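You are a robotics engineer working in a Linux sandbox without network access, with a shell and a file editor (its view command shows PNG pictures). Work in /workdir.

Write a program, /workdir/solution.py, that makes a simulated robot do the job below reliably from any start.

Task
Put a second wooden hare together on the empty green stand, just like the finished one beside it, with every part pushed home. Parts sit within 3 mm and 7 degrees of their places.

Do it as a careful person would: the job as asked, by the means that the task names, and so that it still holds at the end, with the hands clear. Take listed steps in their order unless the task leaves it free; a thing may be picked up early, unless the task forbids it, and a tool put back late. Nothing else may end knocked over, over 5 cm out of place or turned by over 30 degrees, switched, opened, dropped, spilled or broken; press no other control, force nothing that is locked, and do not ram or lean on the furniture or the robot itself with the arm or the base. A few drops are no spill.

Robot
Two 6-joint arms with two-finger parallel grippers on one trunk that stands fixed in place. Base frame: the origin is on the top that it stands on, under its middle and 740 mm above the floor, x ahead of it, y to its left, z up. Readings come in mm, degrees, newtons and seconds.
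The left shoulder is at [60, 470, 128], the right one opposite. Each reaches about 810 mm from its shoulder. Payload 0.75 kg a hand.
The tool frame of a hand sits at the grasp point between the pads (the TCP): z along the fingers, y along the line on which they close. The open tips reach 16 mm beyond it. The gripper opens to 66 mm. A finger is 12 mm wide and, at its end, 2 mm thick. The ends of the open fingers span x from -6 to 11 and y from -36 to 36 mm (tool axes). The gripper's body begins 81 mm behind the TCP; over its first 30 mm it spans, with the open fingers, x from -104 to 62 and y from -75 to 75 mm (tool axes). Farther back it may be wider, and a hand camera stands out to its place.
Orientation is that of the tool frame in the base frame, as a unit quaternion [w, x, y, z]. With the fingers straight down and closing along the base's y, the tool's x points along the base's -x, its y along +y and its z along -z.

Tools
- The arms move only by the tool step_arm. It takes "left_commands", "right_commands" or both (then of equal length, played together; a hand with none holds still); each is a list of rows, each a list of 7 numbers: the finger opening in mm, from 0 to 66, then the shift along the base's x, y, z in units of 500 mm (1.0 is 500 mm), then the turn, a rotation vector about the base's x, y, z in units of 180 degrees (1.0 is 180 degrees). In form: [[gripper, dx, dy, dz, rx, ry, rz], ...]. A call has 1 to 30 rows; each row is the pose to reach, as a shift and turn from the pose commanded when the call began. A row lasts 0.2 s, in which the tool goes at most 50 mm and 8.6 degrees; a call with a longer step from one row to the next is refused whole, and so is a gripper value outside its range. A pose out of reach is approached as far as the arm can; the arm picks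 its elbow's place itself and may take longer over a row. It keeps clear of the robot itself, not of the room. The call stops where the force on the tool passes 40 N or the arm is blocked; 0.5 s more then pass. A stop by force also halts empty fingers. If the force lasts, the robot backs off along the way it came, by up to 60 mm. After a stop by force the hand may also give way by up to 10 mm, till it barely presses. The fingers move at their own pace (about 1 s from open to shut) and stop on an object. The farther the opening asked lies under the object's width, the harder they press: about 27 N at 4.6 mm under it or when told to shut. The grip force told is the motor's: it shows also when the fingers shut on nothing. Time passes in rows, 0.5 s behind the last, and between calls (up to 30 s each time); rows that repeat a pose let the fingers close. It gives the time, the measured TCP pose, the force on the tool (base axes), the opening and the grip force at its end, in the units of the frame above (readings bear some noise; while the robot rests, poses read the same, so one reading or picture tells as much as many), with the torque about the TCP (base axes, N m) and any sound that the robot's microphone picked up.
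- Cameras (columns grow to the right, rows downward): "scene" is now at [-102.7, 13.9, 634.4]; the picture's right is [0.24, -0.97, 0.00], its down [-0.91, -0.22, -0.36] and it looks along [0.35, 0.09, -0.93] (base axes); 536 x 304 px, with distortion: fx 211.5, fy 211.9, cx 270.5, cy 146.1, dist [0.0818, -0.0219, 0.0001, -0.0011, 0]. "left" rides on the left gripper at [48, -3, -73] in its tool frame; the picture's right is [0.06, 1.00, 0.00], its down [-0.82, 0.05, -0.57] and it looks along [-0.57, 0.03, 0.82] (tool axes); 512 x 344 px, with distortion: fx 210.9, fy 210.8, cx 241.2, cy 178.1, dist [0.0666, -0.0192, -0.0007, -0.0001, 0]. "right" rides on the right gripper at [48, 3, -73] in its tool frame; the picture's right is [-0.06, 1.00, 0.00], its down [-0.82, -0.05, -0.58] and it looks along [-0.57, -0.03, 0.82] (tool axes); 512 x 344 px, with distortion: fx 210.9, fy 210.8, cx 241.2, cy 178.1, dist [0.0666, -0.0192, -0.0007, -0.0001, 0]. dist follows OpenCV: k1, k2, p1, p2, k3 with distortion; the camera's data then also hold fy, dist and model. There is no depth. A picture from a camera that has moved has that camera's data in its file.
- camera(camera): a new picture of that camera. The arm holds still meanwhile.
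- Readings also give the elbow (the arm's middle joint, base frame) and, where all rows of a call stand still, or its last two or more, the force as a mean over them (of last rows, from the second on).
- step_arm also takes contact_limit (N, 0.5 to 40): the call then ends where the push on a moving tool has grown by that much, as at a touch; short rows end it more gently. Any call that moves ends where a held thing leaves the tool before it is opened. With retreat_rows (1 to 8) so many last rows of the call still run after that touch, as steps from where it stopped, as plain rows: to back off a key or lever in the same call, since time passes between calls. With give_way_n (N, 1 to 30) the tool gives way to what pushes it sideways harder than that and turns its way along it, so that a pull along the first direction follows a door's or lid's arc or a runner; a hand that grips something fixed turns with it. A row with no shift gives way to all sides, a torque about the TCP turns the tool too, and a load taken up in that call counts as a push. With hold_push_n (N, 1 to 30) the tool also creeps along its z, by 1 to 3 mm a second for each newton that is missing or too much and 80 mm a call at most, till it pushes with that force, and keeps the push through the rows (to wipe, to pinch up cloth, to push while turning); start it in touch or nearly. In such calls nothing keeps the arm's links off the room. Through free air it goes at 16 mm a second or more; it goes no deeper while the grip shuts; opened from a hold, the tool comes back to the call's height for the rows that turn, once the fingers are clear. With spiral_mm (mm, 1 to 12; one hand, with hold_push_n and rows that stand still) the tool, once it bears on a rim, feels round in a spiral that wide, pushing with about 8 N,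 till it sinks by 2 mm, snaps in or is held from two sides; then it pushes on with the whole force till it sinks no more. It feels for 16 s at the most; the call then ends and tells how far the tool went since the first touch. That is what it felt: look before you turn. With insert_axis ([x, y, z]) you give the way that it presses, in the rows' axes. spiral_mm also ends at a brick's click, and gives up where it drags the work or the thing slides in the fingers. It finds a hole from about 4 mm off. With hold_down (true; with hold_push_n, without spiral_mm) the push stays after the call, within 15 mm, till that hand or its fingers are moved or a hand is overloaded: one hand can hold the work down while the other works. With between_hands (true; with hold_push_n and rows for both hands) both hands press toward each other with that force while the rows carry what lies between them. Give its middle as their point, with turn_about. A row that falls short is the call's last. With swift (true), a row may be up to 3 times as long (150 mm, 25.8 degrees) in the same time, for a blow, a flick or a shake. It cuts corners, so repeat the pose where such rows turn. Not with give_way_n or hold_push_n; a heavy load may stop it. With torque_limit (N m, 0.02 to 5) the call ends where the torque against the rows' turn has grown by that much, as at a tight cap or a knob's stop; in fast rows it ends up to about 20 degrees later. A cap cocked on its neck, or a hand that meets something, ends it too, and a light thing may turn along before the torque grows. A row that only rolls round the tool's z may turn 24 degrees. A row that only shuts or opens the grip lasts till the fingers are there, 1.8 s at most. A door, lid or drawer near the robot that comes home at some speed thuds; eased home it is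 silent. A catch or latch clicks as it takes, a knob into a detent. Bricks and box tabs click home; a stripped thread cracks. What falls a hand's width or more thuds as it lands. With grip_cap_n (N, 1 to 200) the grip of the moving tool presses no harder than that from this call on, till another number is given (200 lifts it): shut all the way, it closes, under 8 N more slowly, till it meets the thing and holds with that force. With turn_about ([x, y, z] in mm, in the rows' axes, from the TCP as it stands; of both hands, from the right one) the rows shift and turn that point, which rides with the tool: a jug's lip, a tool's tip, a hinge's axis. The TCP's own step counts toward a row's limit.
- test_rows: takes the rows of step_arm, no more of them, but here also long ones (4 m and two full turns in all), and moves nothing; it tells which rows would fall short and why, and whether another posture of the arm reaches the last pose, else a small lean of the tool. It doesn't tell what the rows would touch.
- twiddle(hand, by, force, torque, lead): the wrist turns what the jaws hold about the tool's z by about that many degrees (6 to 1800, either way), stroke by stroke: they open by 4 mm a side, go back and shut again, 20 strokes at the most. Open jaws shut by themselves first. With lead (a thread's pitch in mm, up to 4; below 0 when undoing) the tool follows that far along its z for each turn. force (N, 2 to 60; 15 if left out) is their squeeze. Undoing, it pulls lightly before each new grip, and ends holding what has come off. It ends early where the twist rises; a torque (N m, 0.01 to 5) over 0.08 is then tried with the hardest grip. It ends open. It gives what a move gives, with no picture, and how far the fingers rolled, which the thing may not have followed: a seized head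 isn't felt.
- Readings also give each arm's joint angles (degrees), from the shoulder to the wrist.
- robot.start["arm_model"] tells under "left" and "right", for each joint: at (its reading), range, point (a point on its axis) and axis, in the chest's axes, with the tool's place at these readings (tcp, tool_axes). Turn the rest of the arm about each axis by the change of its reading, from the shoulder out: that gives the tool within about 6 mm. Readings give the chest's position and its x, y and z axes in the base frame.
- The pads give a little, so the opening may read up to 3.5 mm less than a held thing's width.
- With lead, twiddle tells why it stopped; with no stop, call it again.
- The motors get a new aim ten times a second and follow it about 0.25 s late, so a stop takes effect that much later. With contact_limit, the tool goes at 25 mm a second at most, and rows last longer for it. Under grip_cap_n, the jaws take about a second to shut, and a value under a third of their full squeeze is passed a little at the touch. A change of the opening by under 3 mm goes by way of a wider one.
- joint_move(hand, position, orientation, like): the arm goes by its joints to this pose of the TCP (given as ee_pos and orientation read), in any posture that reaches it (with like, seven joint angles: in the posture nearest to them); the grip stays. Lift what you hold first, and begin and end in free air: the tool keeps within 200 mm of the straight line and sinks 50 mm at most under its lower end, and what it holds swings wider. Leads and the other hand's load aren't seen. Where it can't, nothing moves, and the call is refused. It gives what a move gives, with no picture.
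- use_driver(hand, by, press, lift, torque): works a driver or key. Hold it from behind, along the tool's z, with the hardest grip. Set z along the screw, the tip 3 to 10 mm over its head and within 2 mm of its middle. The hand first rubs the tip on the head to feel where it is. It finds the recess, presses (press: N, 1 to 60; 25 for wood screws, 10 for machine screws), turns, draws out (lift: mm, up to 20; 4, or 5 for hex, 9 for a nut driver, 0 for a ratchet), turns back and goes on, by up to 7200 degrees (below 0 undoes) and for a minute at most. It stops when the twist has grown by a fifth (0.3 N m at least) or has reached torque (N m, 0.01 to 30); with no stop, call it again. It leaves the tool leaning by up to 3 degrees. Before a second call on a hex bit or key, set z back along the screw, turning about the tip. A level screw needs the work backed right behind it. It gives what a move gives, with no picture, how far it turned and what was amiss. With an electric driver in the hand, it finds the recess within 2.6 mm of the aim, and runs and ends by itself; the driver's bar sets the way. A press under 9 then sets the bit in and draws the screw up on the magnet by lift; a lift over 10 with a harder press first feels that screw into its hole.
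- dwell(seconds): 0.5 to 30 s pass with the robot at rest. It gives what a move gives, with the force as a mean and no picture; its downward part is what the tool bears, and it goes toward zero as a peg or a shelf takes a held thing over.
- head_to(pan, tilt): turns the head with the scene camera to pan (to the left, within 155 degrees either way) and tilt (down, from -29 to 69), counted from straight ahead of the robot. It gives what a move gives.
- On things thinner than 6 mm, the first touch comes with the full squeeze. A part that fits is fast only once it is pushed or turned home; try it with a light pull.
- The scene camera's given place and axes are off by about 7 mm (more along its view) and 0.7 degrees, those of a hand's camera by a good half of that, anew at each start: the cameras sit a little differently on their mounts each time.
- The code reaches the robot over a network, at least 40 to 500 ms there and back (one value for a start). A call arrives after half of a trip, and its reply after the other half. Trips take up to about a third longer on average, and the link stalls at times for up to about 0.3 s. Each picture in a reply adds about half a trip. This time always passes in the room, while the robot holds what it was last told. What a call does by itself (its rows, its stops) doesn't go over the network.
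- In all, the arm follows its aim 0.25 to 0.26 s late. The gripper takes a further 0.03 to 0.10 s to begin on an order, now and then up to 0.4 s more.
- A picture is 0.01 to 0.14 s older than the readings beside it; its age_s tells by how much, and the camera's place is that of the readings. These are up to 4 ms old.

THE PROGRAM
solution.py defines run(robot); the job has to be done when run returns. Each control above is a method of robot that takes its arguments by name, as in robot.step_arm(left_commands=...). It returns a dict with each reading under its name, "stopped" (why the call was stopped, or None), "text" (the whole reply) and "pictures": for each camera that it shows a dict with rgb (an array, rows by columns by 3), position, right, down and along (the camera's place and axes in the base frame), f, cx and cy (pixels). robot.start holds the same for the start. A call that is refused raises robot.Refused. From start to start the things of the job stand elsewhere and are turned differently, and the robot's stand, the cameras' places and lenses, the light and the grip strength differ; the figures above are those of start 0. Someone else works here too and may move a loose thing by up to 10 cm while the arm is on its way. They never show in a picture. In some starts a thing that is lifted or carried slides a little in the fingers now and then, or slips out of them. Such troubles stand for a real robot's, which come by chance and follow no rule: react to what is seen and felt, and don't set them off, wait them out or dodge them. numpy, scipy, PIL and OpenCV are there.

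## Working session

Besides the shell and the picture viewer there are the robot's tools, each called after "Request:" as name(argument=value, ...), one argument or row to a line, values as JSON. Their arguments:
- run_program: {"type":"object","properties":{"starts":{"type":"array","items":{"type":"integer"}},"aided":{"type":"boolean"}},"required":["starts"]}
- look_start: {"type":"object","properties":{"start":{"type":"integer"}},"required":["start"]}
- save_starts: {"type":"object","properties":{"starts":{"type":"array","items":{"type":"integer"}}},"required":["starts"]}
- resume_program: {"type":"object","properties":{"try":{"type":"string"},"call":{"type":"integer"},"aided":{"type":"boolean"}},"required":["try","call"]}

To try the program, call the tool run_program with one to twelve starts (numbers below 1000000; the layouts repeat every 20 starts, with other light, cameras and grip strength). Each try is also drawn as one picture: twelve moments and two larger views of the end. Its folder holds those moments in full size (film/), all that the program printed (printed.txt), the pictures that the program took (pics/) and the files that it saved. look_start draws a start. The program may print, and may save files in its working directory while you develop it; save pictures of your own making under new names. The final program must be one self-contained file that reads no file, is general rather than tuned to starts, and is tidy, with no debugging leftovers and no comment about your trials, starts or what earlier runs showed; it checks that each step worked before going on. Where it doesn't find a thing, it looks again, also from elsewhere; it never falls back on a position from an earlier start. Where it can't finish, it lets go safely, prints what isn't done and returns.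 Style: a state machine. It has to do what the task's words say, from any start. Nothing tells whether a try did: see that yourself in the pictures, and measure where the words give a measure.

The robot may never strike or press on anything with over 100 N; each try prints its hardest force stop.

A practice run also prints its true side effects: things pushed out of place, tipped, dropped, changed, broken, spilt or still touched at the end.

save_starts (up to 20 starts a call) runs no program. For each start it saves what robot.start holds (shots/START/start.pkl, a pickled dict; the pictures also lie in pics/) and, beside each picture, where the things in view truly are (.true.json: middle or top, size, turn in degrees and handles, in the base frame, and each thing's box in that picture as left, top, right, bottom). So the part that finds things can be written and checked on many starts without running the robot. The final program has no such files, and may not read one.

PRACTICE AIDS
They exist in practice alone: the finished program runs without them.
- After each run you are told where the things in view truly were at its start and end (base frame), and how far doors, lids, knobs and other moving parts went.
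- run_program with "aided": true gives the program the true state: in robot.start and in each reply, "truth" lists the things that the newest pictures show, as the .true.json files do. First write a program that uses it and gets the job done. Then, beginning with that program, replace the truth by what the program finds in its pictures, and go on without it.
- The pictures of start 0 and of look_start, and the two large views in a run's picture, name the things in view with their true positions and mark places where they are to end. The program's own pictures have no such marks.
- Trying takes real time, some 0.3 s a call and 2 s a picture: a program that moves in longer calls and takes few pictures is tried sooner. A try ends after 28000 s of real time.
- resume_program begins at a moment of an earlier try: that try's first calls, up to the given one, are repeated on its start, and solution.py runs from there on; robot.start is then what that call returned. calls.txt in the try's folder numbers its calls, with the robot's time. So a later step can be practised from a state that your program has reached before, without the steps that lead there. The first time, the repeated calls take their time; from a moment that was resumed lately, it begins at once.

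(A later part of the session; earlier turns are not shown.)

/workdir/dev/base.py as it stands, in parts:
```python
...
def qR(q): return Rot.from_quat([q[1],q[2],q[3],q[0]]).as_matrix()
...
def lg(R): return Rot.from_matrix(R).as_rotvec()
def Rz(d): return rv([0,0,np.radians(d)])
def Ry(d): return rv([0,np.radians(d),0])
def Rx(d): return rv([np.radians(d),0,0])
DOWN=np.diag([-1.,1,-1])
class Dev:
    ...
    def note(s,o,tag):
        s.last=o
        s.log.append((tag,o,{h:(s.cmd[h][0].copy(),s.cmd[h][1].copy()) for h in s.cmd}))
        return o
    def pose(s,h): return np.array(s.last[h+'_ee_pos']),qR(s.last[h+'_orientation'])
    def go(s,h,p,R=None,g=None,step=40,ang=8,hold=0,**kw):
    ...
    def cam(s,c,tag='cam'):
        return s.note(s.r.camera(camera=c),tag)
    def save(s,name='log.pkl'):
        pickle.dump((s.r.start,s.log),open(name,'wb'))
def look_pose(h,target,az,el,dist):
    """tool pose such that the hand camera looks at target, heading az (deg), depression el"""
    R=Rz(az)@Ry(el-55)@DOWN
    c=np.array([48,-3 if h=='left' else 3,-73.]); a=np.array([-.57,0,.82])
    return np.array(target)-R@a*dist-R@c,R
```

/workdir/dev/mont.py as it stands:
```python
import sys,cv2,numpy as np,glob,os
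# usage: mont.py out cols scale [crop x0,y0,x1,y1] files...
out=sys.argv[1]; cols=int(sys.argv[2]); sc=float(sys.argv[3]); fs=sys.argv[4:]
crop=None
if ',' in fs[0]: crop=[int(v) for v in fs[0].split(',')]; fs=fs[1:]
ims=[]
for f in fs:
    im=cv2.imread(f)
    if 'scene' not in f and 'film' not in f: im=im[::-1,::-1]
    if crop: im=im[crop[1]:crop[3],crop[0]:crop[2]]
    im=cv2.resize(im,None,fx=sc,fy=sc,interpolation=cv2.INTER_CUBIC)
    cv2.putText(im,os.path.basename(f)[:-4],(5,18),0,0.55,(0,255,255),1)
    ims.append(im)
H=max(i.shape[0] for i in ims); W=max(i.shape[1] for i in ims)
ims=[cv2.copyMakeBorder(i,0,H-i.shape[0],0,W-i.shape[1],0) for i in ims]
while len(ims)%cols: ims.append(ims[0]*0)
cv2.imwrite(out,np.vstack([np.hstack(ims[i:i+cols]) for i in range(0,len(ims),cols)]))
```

View /workdir/v/a.png

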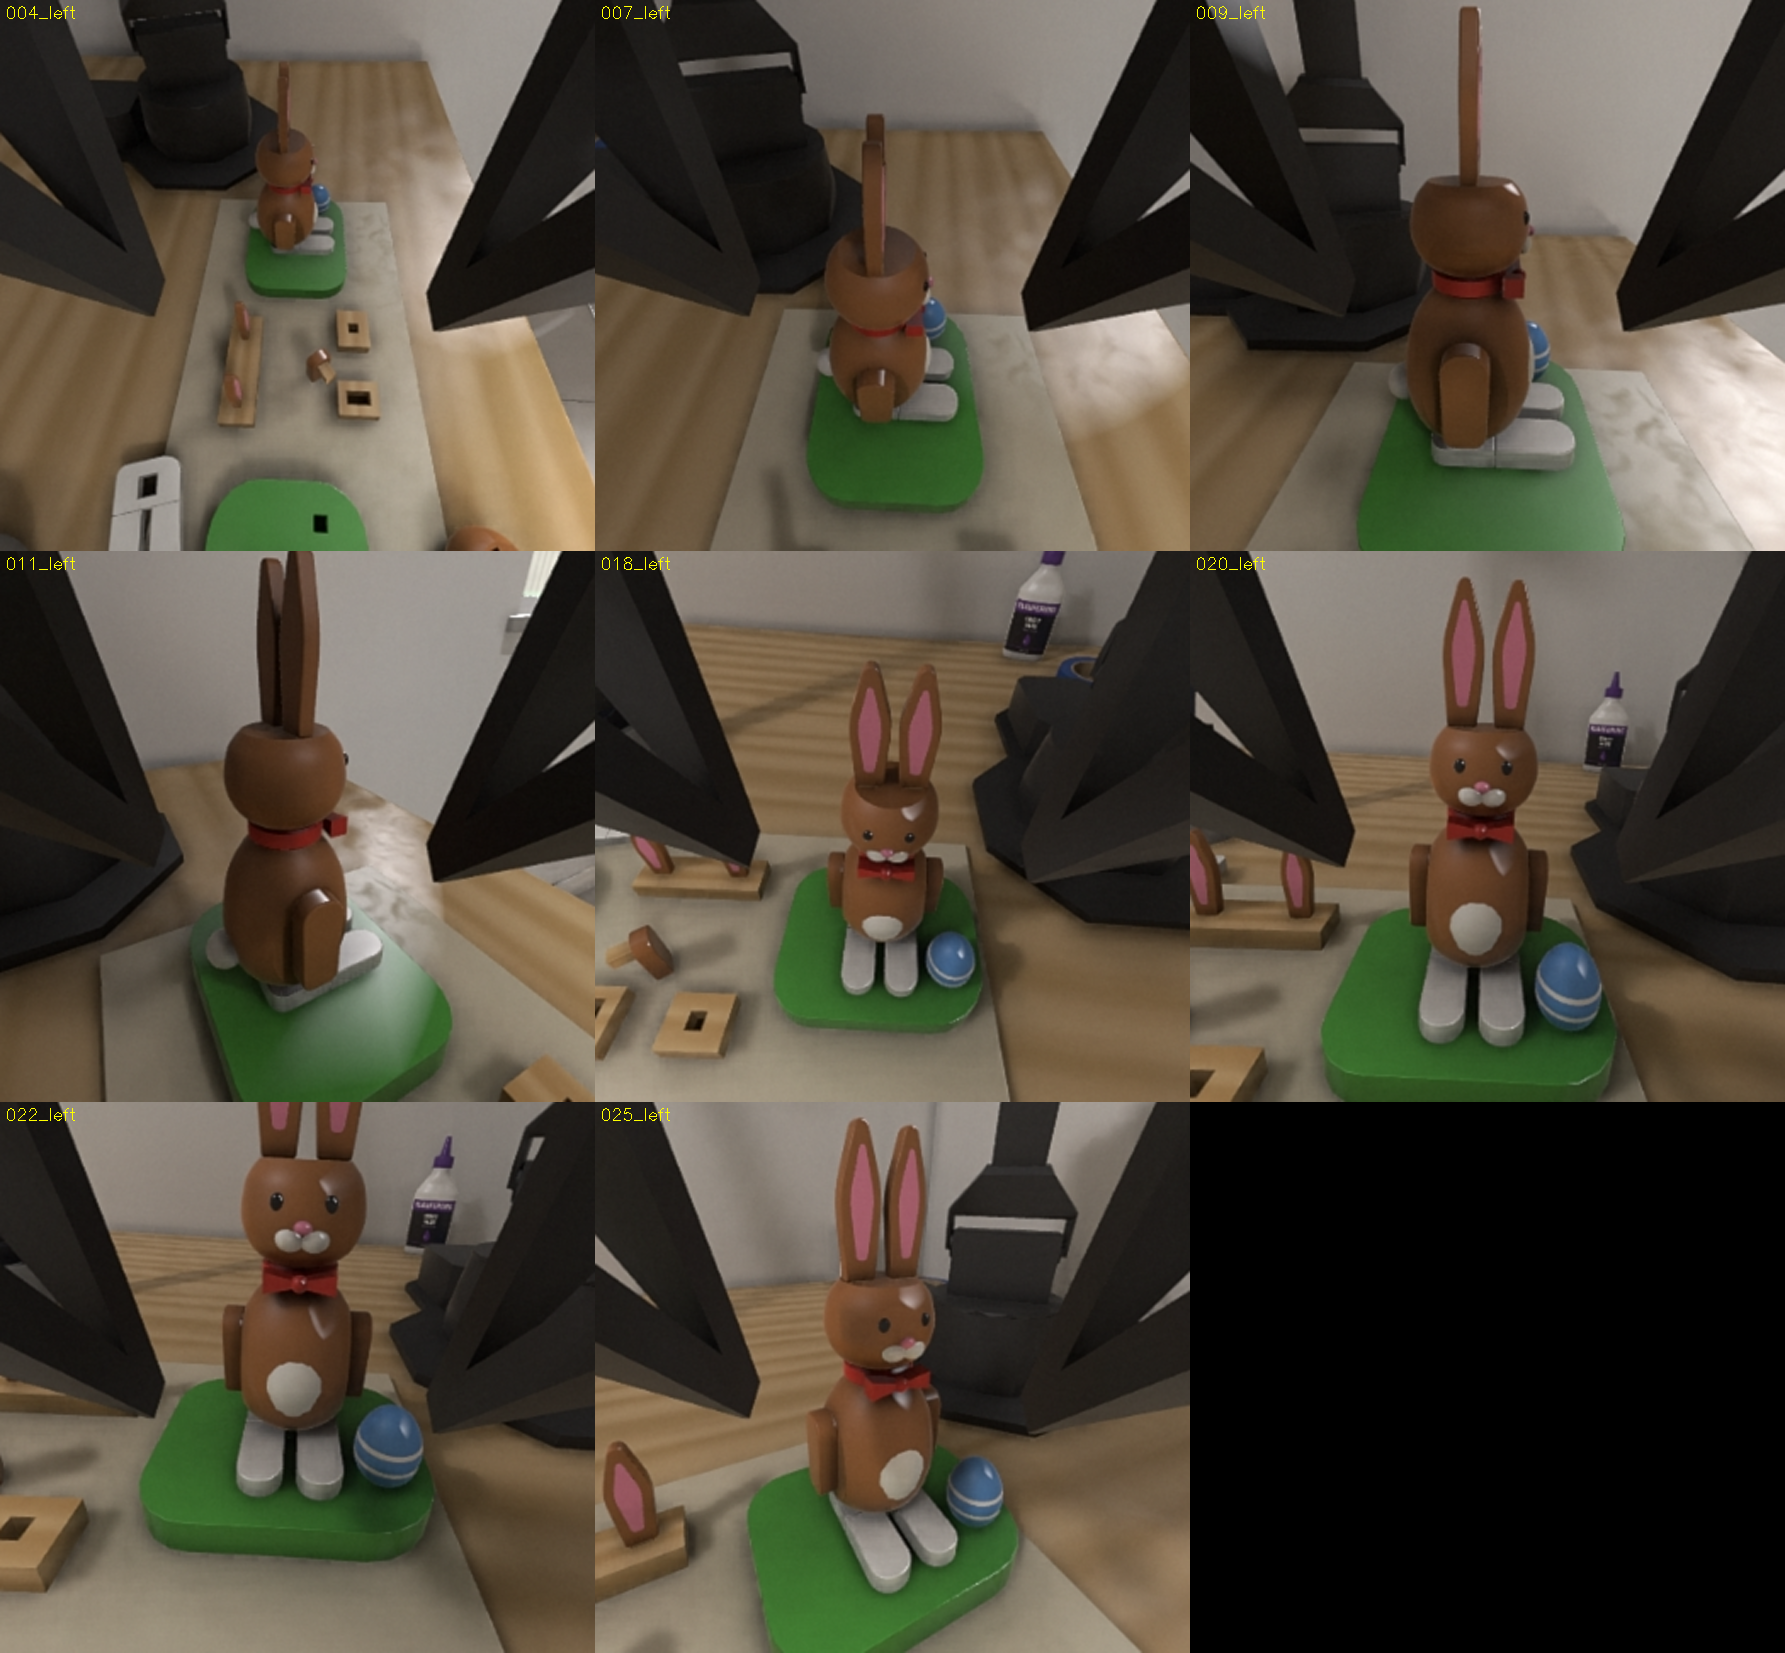

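```bash
cd /workdir; cat >> dev/base.py <<'EOF'
SG={'left':-1.,'right':1.}
R0=Ry(-90)@DOWN
LIM=np.array([[-175,175],[-104,70],[2,178],[-175,175],[-105,126],[-175,175.]])
def fk(h,q):
    s=SG[h]; A=Rz(s*q[0]); p=np.array([60,-470*s,128.])
    p=p+A@Ry(q[1])@np.array([59.55,0,300]); B=A@Ry(q[1]+q[2]-90)
    p=p+B@np.array([300,0,0.]); C=B@Rx(s*q[3])@Ry(q[4])@Rx(s*q[5])
    return p+C@np.array([199.7,0,0]),C@R0
def ik(h,p,R):
    s=SG[h]; w=np.array(p)-199.7*R[:,2]-np.array([60,-470*s,128.])
    a=np.degrees(np.arctan2(w[1],w[0])); r=np.hypot(w[0],w[1]); D=np.hypot(r,w[2]); L=np.hypot(59.55,300)
    c=(D*D-L*L-300*300)/(2*L*300)
    if abs(c)>1: return None
    e=np.arccos(c); u=np.arctan2(r,w[2])-np.arctan2(300*np.sin(e),L+300*np.cos(e))
    o=np.degrees(np.arctan2(59.55,300)); q2=np.degrees(u)-o; q3=np.degrees(e)+o
    M=(Rz(a)@Ry(q2+q3-90)).T@R@R0.T
    q5=np.degrees(np.arccos(np.clip(M[0,0],-1,1))); q4=np.degrees(np.arctan2(M[1,0],-M[2,0])); q6=np.degrees(np.arctan2(M[0,1],M[0,2]))
    return np.array([s*a,q2,q3,s*q4,q5,s*q6])
def okq(q,m=3): return q is not None and np.all(q>LIM[:,0]+m) and np.all(q<LIM[:,1]-m)
def jgo(d,h,p,R,**kw):
    q1=ik(h,p,R)
    if not okq(q1): print('no ik',p,q1); return None
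    q0=ik(h,*d.cmd[h]); n=2
    while True:
        P=[fk(h,q0+(q1-q0)*i/n) for i in range(n+1)]
        if all(np.linalg.norm(a[0]-b[0])<45 and np.degrees(np.linalg.norm(lg(a[1]@b[1].T)))<8.3 for a,b in zip(P,P[1:])): break
        n+=1
    P=P[1:]
    while P:
        p0,Ra=d.cmd[h]; c=P[:20]; P=P[20:]
        rows=[[d.g[h]]+[float(x) for x in np.r_[(a-p0)/500,lg(b@Ra.T)/np.pi]] for a,b in c]
        o=d.r.step_arm(**{h+'_commands':rows},**kw); d.cmd[h]=c[-1]; d.note(o,'go')
        if o['stopped']: print('STOP',o['stopped']); d.cmd[h]=d.pose(h); break
    return o
EOF
python3 - <<'EOF'
import sys; sys.path.insert(0,'/workdir/dev')
from base import *
st,log=pickle.load(open('/workdir/runs/003_start0/log.pkl','rb'))
for tag,o,c in log:
    if tag=='go':
        for h in ['left']:
            q=np.array(o[h+'_joint angles'])[[0,1,3,4,5,6]]
            p,R=fk(h,q); print(np.round(p-o[h+'_ee_pos'],1),np.round(np.degrees(lg(R@qR(o[h+'_orientation']).T)),2), np.round(ik(h,*c[h])-q,1))
    else: t=o
print(t['truth'])
q=np.array(o['right_joint angles'])[[0,1,3,4,5,6]] if tag=='go' else None
EOF
cat > dev/e2.py <<'EOF'
def run(robot):
    d=Dev(robot)
    def up(h):
        p,R=d.cmd[h]; q=ik(h,p,R)
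        d.go(h,[p[0],p[1],max(p[2],150)])
    def view(h,tg,az,el,dist):
        p,R=look_pose(h,tg,az,el,dist)
        if not okq(ik(h,p,R)): print('skip',tg,az,el); return
        up(h); jgo(d,h,[p[0],p[1],max(p[2],150)],R)
        d.go(h,p,R,hold=1)
        d.cam(h,('view',tg,az,el))
    for az,el in [(0,55),(-60,55),(-120,55),(180,55),(-90,80),(-90,35),(-150,35)]:
        view('left',(190,20,30),az,el,150)
    for az,el in [(-150,55),(-100,70),(-60,40)]:
        view('left',(100,60,11),az,el,135)
    for az,el in [(0,45),(-60,40),(-120,35),(-170,35),(-90,75),(-200,35)]:
        view('left',(304,40,20),az,el,125)
    up('left'); jgo(d,'left',[330,200,260],Rz(-60)@DOWN)
    for az,el in [(0,50),(50,40),(90,40),(130,35),(170,35),(210,35),(-45,35),(-80,35),(90,80)]:
        view('right',(369,-247,27),az,el,150)
    for az,el in [(0,35),(90,35),(170,25),(90,80)]:
        view('right',(336,-156,22),az,el,130)
    for az,el in [(0,55),(90,40),(170,35),(90,80),(230,40)]:
        view('right',(116,-276,10),az,el,120)
    for az,el in [(90,40),(130,35),(170,35),(90,80),(60,40)]:
        view('right',(113,-40,26),az,el,125)
    up('right')
    d.save()
EOF
cat dev/base.py dev/e2.py > solution.py
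```

```text
[-0.   0.3  0.4] [ 0.04  0.03 -0.06] [-0.1 -1.1  1.2 -0.1 -0.4 -0.1]
[-0.1 -0.1 -0.4] [-0.03 -0.01 -0.05] [-0.5 -1.4  1.9  1.  -2.1 -0.2]
[-0.  -0.1 -0. ] [-0.05  0.06 -0.16] [-1.2 -0.9  1.7  0.9 -2.1 -0.9]
[ 0.3 -0.2  0.1] [-0.07 -0.02  0.08] [-0.6  0.7 -0.1  0.8 -1.4  0.1]
[-0.   0.1 -0.2] [-0.04  0.12 -0.01] [-0.4 -0.5  0.8  0.5 -1.6 -0.1]
[-0.2  0.2  0.3] [ 0.05 -0.07 -0.06] [-0.3  0.8 -0.2  0.5 -0.1 -0.3]
[-0.1  0.3 -0.3] [ 0.13  0.01 -0.05] [ 0.6 -0.5  1.1 -1.2 -1.9  0.1]
[ 0.3 -0.  -0.5] [ 0.07  0.02 -0.01] [-0.3 -2.5  2.9  0.4 -3.3 -0.6]
[ 0.3  0.1 -0. ] [ 0.06  0.02 -0.05] [-0.2 -1.6  2.4  0.6 -3.1 -0.4]
[-0.  -0.2  0.1] [-0.   -0.03 -0.03] [-0.3  0.1  0.6  0.7 -2.  -0.6]
[ 0.2 -0.2  0. ] [-0.01 -0.23 -0.09] [ 0.1 -1.2  1.9  0.4 -3.  -0.5]
[ 0.4 -0.  -0. ] [-0.11 -0.01  0.02] [-0.3  0.1  0.6  0.7 -1.9 -0.7]
[{'name': 'hare feet', 'centre': [100.0, 60.0, 11.0], 'size': [42.0, 61.0, 9.0], 'yaw': 13.0, 'tilt': 0, 'foot_top_z': [6.0, 15.0]}, {'name': 'hare body', 'centre': [369.0, -247.0, 27.0], 'size': [44.0, 63.0, 84.0], 'yaw': 89.0, 'tilt': 96, 'foot_top_z': [-15.0, 69.0]}, {'name': 'hare arm', 'centre': [113.0, -40.0, 26.0], 'size': [21.0, 18.0, 40.0], 'yaw': 74.0, 'tilt': 0, 'foot_top_z': [6.0, 46.0]}, {'name': 'hare arm', 'centre': [213.0, 148.0, 26.0], 'size': [21.0, 18.0, 40.0], 'yaw': 124.0, 'tilt': 0, 'foot_top_z': [6.0, 46.0]}, {'name': 'bow collar', 'centre': [116.0, -276.0, 10.0], 'size': [30.0, 36.0, 8.0], 'yaw': -102.0, 'tilt': 0, 'foot_top_z': [6.0, 14.0]}, {'name': 'hare head', 'centre': [304.0, 40.0, 20.0], 'size': [46.0, 46.0, 34.0], 'yaw': -70.0, 'tilt': 15, 'foot_top_z': [-4.0, 44.0]}, {'name': 'hare ear', 'centre': [150.0, 128.0, 39.0], 'size': [16.0, 6.0, 63.0], 'yaw': 90.0, 'tilt': 0, 'foot_top_z': [8.0, 71.0]}, {'name': 'hare ear',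 'centre': [150.0, 180.0, 39.0], 'size': [16.0, 6.0, 63.0], 'yaw': 90.0, 'tilt': 0, 'foot_top_z': [8.0, 71.0]}, {'name': 'peg egg', 'centre': [336.0, -156.0, 22.0], 'size': [26.0, 26.0, 44.0], 'yaw': -92.0, 'tilt': 0, 'foot_top_z': [0.0, 44.0]}, {'name': 'finished wooden hare', 'centre': [190.0, 282.0, 98.0], 'size': [120.0, 96.0, 183.0], 'yaw': 90.0, 'tilt': 0, 'foot_top_z': [6.0, 189.0]}, {'name': 'project board', 'centre': [195.0, 20.0, 10.0], 'size': [660.0, 190.0, 19.0], 'yaw': 90.0, 'tilt': 0, 'foot_top_z': [0.0, 19.0]}, {'name': 'hare stand', 'centre': [190.0, 20.0, 27.0], 'size': [120.0, 96.0, 41.0], 'yaw': 90.0, 'tilt': 0, 'foot_top_z': [6.0, 47.0]}]
```

Request:
run_program(
  starts=[0],
  aided=true,
)

```text
start 0: the program crashed; ended at 82 s after 64 calls; force stops 0; side effects: none; picture: runs/004_start0/film.png
truly, at the start (base frame, mm): hare feet middle [100.0, 60.0, 11.0], turned 13.0 degrees; hare body middle [369.0, -247.0, 27.0], turned 89.0 degrees; hare arm middle [113.0, -40.0, 26.0], turned 74.0 degrees; hare arm middle [213.0, 148.0, 26.0], turned 124.0 degrees; bow collar middle [116.0, -276.0, 10.0], turned -102.0 degrees; hare head middle [304.0, 40.0, 20.0], turned -70.0 degrees; hare ear middle [150.0, 128.0, 39.0], turned 90.0 degrees; hare ear middle [150.0, 180.0, 39.0], turned 90.0 degrees; peg egg middle [336.0, -156.0, 22.0], turned -92.0 degrees; hare stand middle [190.0, 20.0, 27.0], turned 90.0 degrees; project board middle [195.0, 20.0, 10.0], turned 90.0 degrees; finished wooden hare middle [190.0, 282.0, 98.0], turned 90.0 degrees
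truly, at the end (base frame, mm): hare feet middle [100.0, 60.0, 11.0], turned 13.0 degrees; hare body middle [369.0, -247.0, 27.0], turned 89.0 degrees; hare arm middle [113.0, -40.0, 26.0], turned 74.0 degrees; hare arm middle [213.0, 148.0, 26.0], turned 124.0 degrees; bow collar middle [116.0, -276.0, 10.0], turned -102.0 degrees; hare head middle [304.0, 40.0, 20.0], turned -70.0 degrees; hare ear middle [150.0, 128.0, 39.0], turned 90.0 degrees; hare ear middle [150.0, 180.0, 39.0], turned 90.0 degrees; peg egg middle [336.0, -156.0, 22.0], turned -92.0 degrees; hare stand middle [190.0, 20.0, 27.0], turned 90.0 degrees; project board middle [195.0, 20.0, 10.0], turned 90.0 degrees; finished wooden hare middle [190.0, 282.0, 98.0], turned 90.0 degrees
no ik [np.float64(332.9853234641576), np.float64(26.257671711041187), 150] None
Traceback (most recent call last):
  File "solution.py", line 100, in run
    up('left'); jgo(d,'left',[330,200,260],Rz(-60)@DOWN)
                ~~~^^^^^^^^^^^^^^^^^^^^^^^^^^^^^^^^^^^^^
  File "solution.py", line 73, in jgo
    P=[fk(h,q0+(q1-q0)*i/n) for i in range(n+1)]
                ~~^~~
TypeError: unsupported operand type(s) for -: 'float' and 'NoneType'
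```

```bash
cd /workdir; python3 - <<'EOF'
s=open('dev/base.py').read()
s=s.replace("q0=ik(h,*d.cmd[h]); n=2","q0=ik(h,*d.cmd[h]); n=2\n    if q0 is None: q0=np.array(d.last[h+'_joint angles'])[[0,1,3,4,5,6]]; d.cmd[h]=fk(h,q0); print('lost')")
open('dev/base.py','w').write(s)
s=open('dev/e2.py').read()
s=s.replace("d.go(h,[p[0],p[1],max(p[2],150)])","d.go(h,hi(h,p,R))")
s=s.replace("jgo(d,h,[p[0],p[1],max(p[2],150)],R)","jgo(d,h,hi(h,p,R),R)")
s=s.replace("    def up(h):","""    def hi(h,p,R):
        for z in (130,110,90,70,0):
            P=[p[0],p[1],max(p[2],z)]
            if okq(ik(h,P,R)): return P
        return p
    def up(h):""")
s=s.replace("def run(robot):\n    d=Dev(robot)","def run(robot):\n    d=Dev(robot)\n    try: main(d)\n    finally: d.save()\ndef main(d):")
open('dev/e2.py','w').write(s)
EOF
cat dev/base.py dev/e2.py > solution.py
```

```text
(no output)
```

Request:
run_program(
  starts=[0],
)

```text
start 0: the program ran to its end; ended at 210 s after 157 calls; force stops 0; side effects: none; picture: runs/005_start0/film.png
truly, at the start (base frame, mm): hare feet middle [100.0, 60.0, 11.0], turned 13.0 degrees; hare body middle [369.0, -247.0, 27.0], turned 89.0 degrees; hare arm middle [113.0, -40.0, 26.0], turned 74.0 degrees; hare arm middle [213.0, 148.0, 26.0], turned 124.0 degrees; bow collar middle [116.0, -276.0, 10.0], turned -102.0 degrees; hare head middle [304.0, 40.0, 20.0], turned -70.0 degrees; hare ear middle [150.0, 128.0, 39.0], turned 90.0 degrees; hare ear middle [150.0, 180.0, 39.0], turned 90.0 degrees; peg egg middle [336.0, -156.0, 22.0], turned -92.0 degrees; hare stand middle [190.0, 20.0, 27.0], turned 90.0 degrees; project board middle [195.0, 20.0, 10.0], turned 90.0 degrees; finished wooden hare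 middle [190.0, 282.0, 98.0], turned 90.0 degrees
truly, at the end (base frame, mm): hare feet middle [100.0, 60.0, 11.0], turned 13.0 degrees; hare body middle [369.0, -247.0, 27.0], turned 89.0 degrees; hare arm middle [113.0, -40.0, 26.0], turned 74.0 degrees; hare arm middle [213.0, 148.0, 26.0], turned 124.0 degrees; bow collar middle [116.0, -276.0, 10.0], turned -102.0 degrees; hare head middle [304.0, 40.0, 20.0], turned -70.0 degrees; hare ear middle [150.0, 128.0, 39.0], turned 90.0 degrees; hare ear middle [150.0, 180.0, 39.0], turned 90.0 degrees; peg egg middle [354.0, -71.0, 13.0], turned 29.0 degrees; hare stand middle [190.0, 20.0, 27.0], turned 90.0 degrees; project board middle [195.0, 20.0, 10.0], turned 90.0 degrees; finished wooden hare middle [190.0, 282.0, 98.0], turned 90.0 degrees
skip (369, -247, 27) 210 35
```

```bash
cd /workdir; cat runs/005*/printed.txt | head -20; ls runs/005*/pics/*.png | tr '\n' ' ' | sed 's/runs.005_start0.pics.//g'
```

```text
skip (369, -247, 27) 210 35
000_left.png 000_right.png 000_scene.png 004_left.png 009_left.png 014_left.png 019_left.png 024_left.png 029_left.png 033_left.png 038_left.png 043_left.png 048_left.png 053_left.png 058_left.png 063_left.png 068_left.png 073_left.png 078_left.png 085_right.png 090_right.png 095_right.png 099_right.png 104_right.png 110_right.png 115_right.png 121_right.png 126_right.png 131_right.png 135_right.png 140_right.png 144_right.png 149_right.png 154_right.png 158_right.png 163_right.png 168_right.png 172_right.png 177_right.png 181_right.png 186_right.png 
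```

```bash
cd /workdir; P=runs/005_start0/pics; python3 dev/mont.py v/a.png 4 1.5 120,40,420,300 $P/{004,009,014,019,024,029,033,038,043,048,053,058,063,068,073,078}_left.png; python3 dev/mont.py v/b.png 6 1.7 180,80,360,260 $P/{085,090,095,099,104,110,115,121,126,131,135,140,144,149,154,158,163,168,172,177,181,186}_right.png
```

```text
(no output)
```

View /workdir/v/a.png

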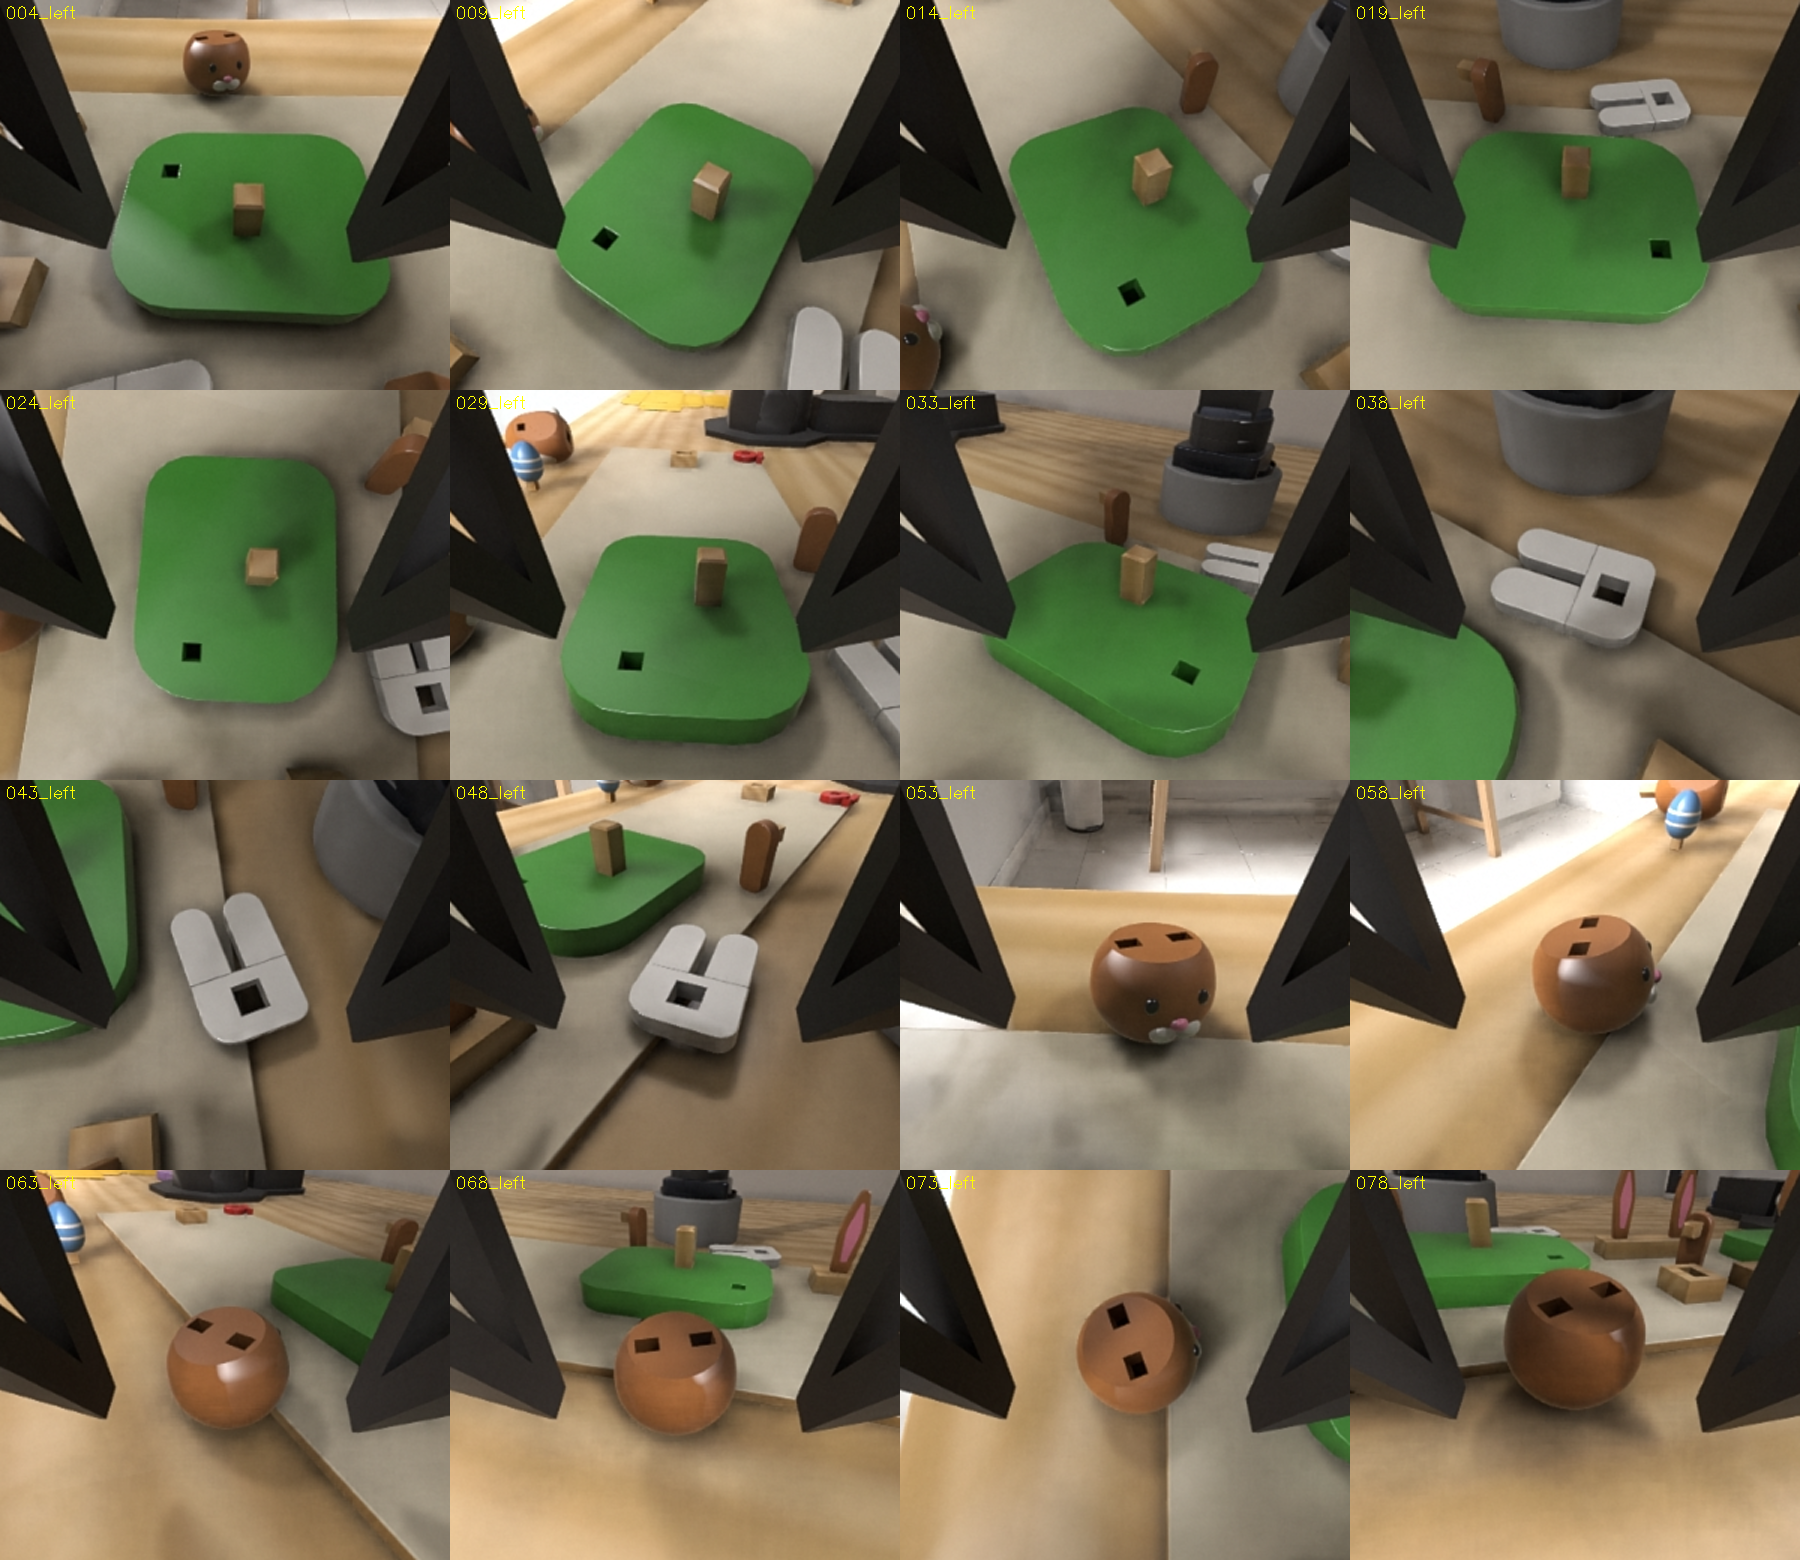

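View /workdir/v/b.png

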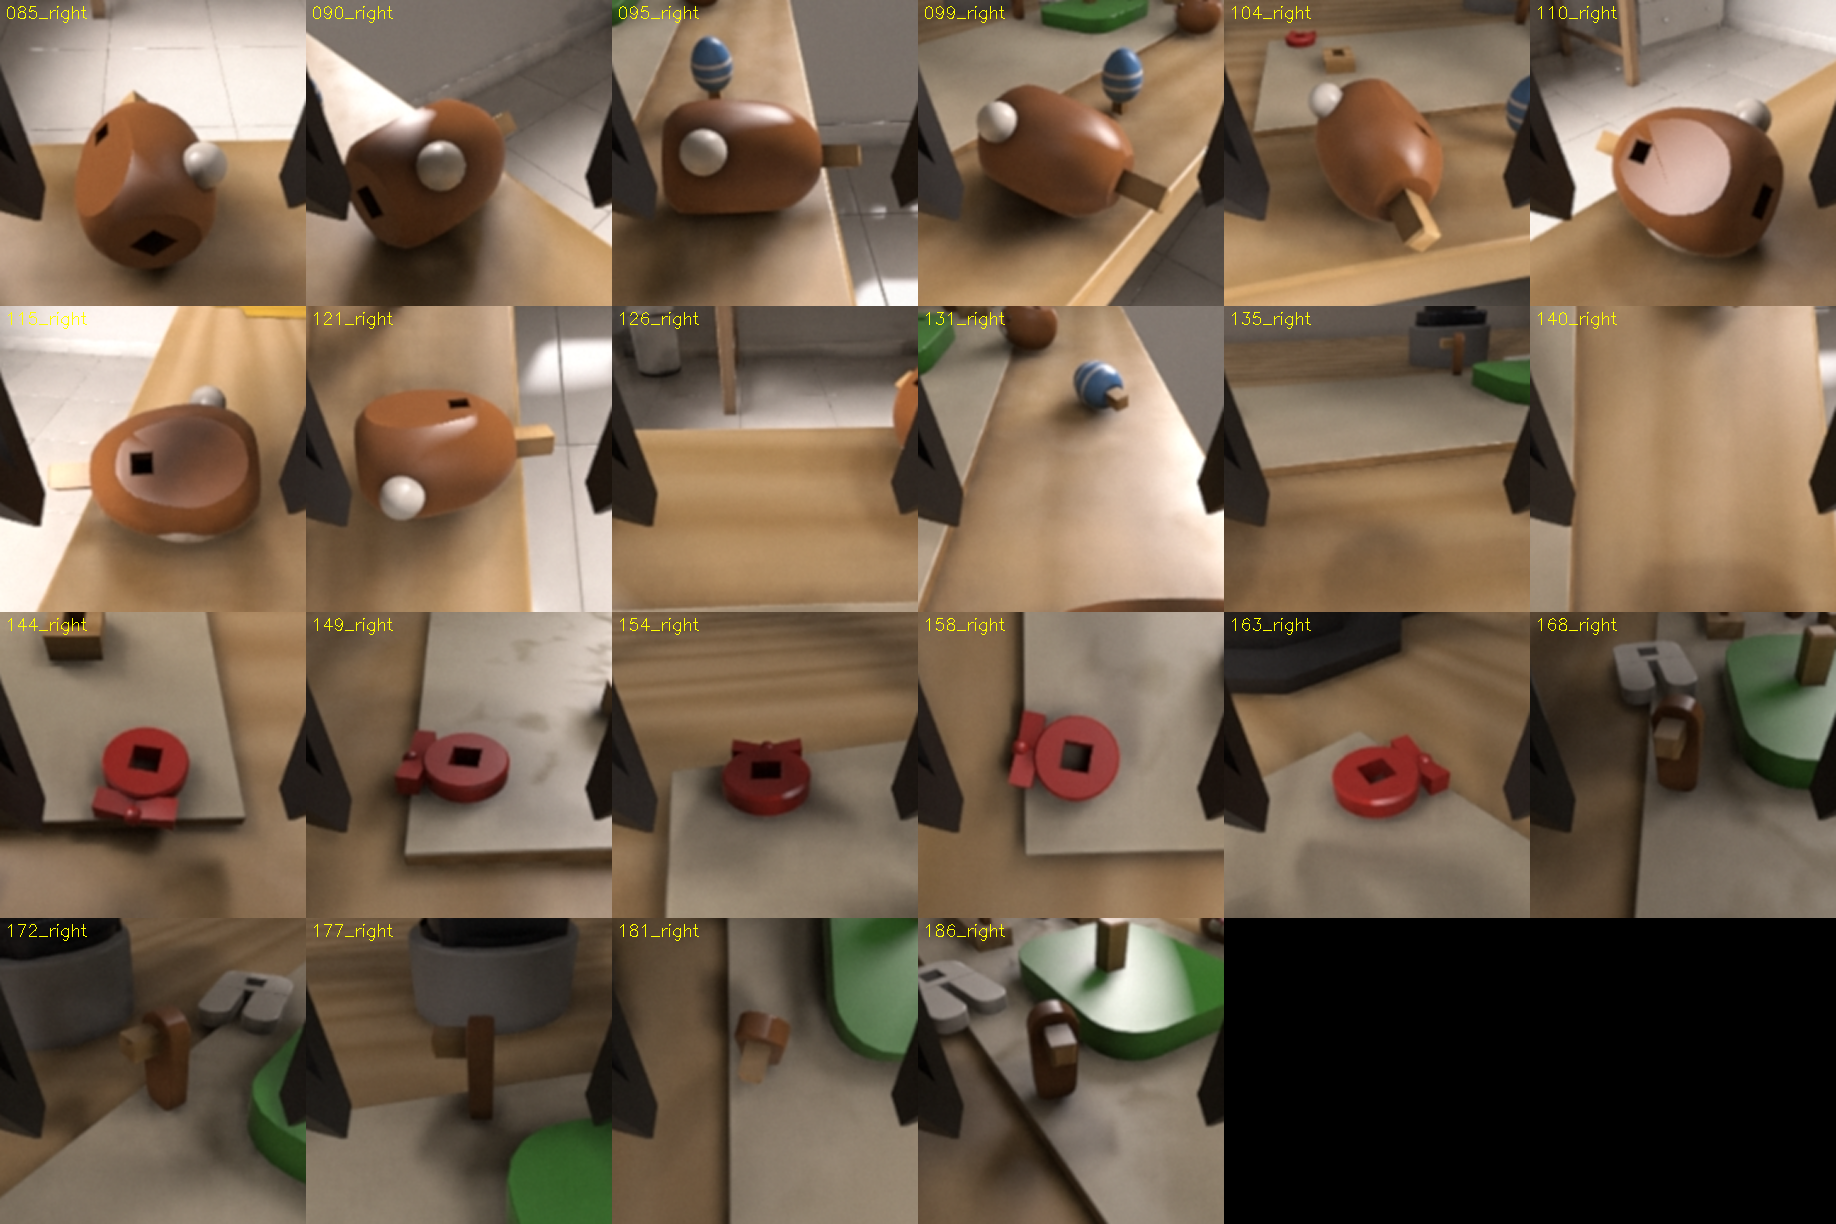

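```bash
cd /workdir
cat > dev/vis0.py <<'EOF'
import numpy as np, cv2
from scipy.spatial import ConvexHull
from scipy.spatial.transform import Rotation as Rot
def pose(R=None,p=(0,0,0)):
    T=np.eye(4); T[:3,3]=p
    if R is not None: T[:3,:3]=R
    return T
def inv(T): return pose(T[:3,:3].T,-T[:3,:3].T@T[:3,3])
def apply(T,P): return P@T[:3,:3].T+T[:3,3]
def twist(x): return pose(Rot.from_rotvec(x[3:]).as_matrix(),x[:3])
def untwist(T): return np.r_[T[:3,3],Rot.from_matrix(T[:3,:3]).as_rotvec()]
class Pic:
    def __init__(s,d):
        s.rgb=d['rgb']; s.f=np.array([d['f'],d.get('fy',d['f'])]); s.c=np.array([d['cx'],d['cy']]); s.k=d['dist']
        R=Rot.from_matrix(np.c_[d['right'],d['down'],d['along']]).as_matrix()
        s.T=pose(R,d['position']); s.img=s.rgb.astype(np.float32)
        s.h,s.w=s.rgb.shape[:2]
    def px(s,P):
        x=P[...,0]/P[...,2]; y=P[...,1]/P[...,2]; r=np.minimum(x*x+y*y,2.6); k=s.k
        g=1+k[0]*r+k[1]*r*r+k[4]*r**3
        return np.stack([x*g+2*k[2]*x*y+k[3]*(r+2*x*x), y*g+k[2]*(r+2*y*y)+2*k[3]*x*y],-1)*s.f+s.c
    def ray(s,uv):
        uv=np.asarray(uv,float); v=np.concatenate([(uv-s.c)/s.f,np.ones(uv.shape[:-1]+(1,))],-1)
        for _ in range(8): v[...,:2]-=(s.px(v)-uv)/s.f
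        return v
    def at(s,img,uv):
        uv=uv.astype(np.float32)
        return cv2.remap(img,uv[...,0],uv[...,1],cv2.INTER_CUBIC,borderMode=cv2.BORDER_REPLICATE)
def load(run):
    import pickle,glob
    st,log=pickle.load(open(glob.glob(f'/workdir/runs/{run}*/log.pkl')[0],'rb'))
    out=[]; last=st
    for tag,o,c in log:
        if 'time' in o: last=o
        for h,d in o['pictures'].items():
            p=Pic(d); p.hand=h; p.tag=tag; p.read=last; p.cmd=c; p.truth=o.get('truth'); out.append(p)
    return st,out
def plane_view(p,T,z,x0,x1,y0,y1,s):
    X,Y=np.meshgrid(np.arange(x1,x0,-1/s),np.arange(y1,y0,-1/s),indexing='ij')
    P=apply(inv(T),np.stack([X,Y,X*0+z],-1))
    return p.at(p.rgb,p.px(P))
EOF
python3 - <<'EOF'
import sys; sys.path.insert(0,'/workdir/dev')
from vis0 import *
from base import *
st,P=load('005')
ims=[]
for p in P[:7]:
    im=plane_view(p,p.T,21,130,250,-55,95,3)[:,:,::-1].copy()
    cv2.rectangle(im,(45,36),(405,324),(0,0,255),1)
    ims.append(im)
    Tt=pose(qR(p.read['left_orientation']),p.read['left_ee_pos'])
    print(np.round((inv(Tt)@p.T)[:3],3).tolist())
ims.append(ims[0]*0)
cv2.imwrite('/workdir/v/a.png',np.vstack([np.hstack(ims[:4]),np.hstack(ims[4:])]))
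cv2.imwrite('/workdir/v/b.png',np.hstack([cv2.resize(P[4].rgb[150:200,210:260,::-1],None,fx=12,fy=12,interpolation=0),cv2.resize(P[8].rgb[130:205,205:280,::-1],None,fx=8,fy=8,interpolation=0)]))
EOF
```

```text
[[0.059, -0.817, -0.573, 47.349], [0.998, 0.049, 0.032, -3.219], [0.002, -0.574, 0.819, -72.468]]
[[0.059, -0.817, -0.574, 47.155], [0.998, 0.048, 0.035, -3.058], [-0.001, -0.575, 0.818, -72.774]]
[[0.059, -0.816, -0.575, 47.43], [0.998, 0.048, 0.035, -2.352], [-0.001, -0.576, 0.818, -72.725]]
[[0.059, -0.817, -0.574, 48.09], [0.998, 0.049, 0.033, -2.183], [0.001, -0.574, 0.819, -72.647]]
[[0.06, -0.818, -0.572, 46.855], [0.998, 0.049, 0.034, -2.505], [0.0, -0.573, 0.819, -72.758]]
[[0.059, -0.817, -0.574, 47.293], [0.998, 0.048, 0.034, -2.468], [-0.0, -0.575, 0.818, -72.661]]
[[0.06, -0.817, -0.573, 47.593], [0.998, 0.049, 0.035, -2.316], [-0.001, -0.574, 0.819, -72.817]]
```

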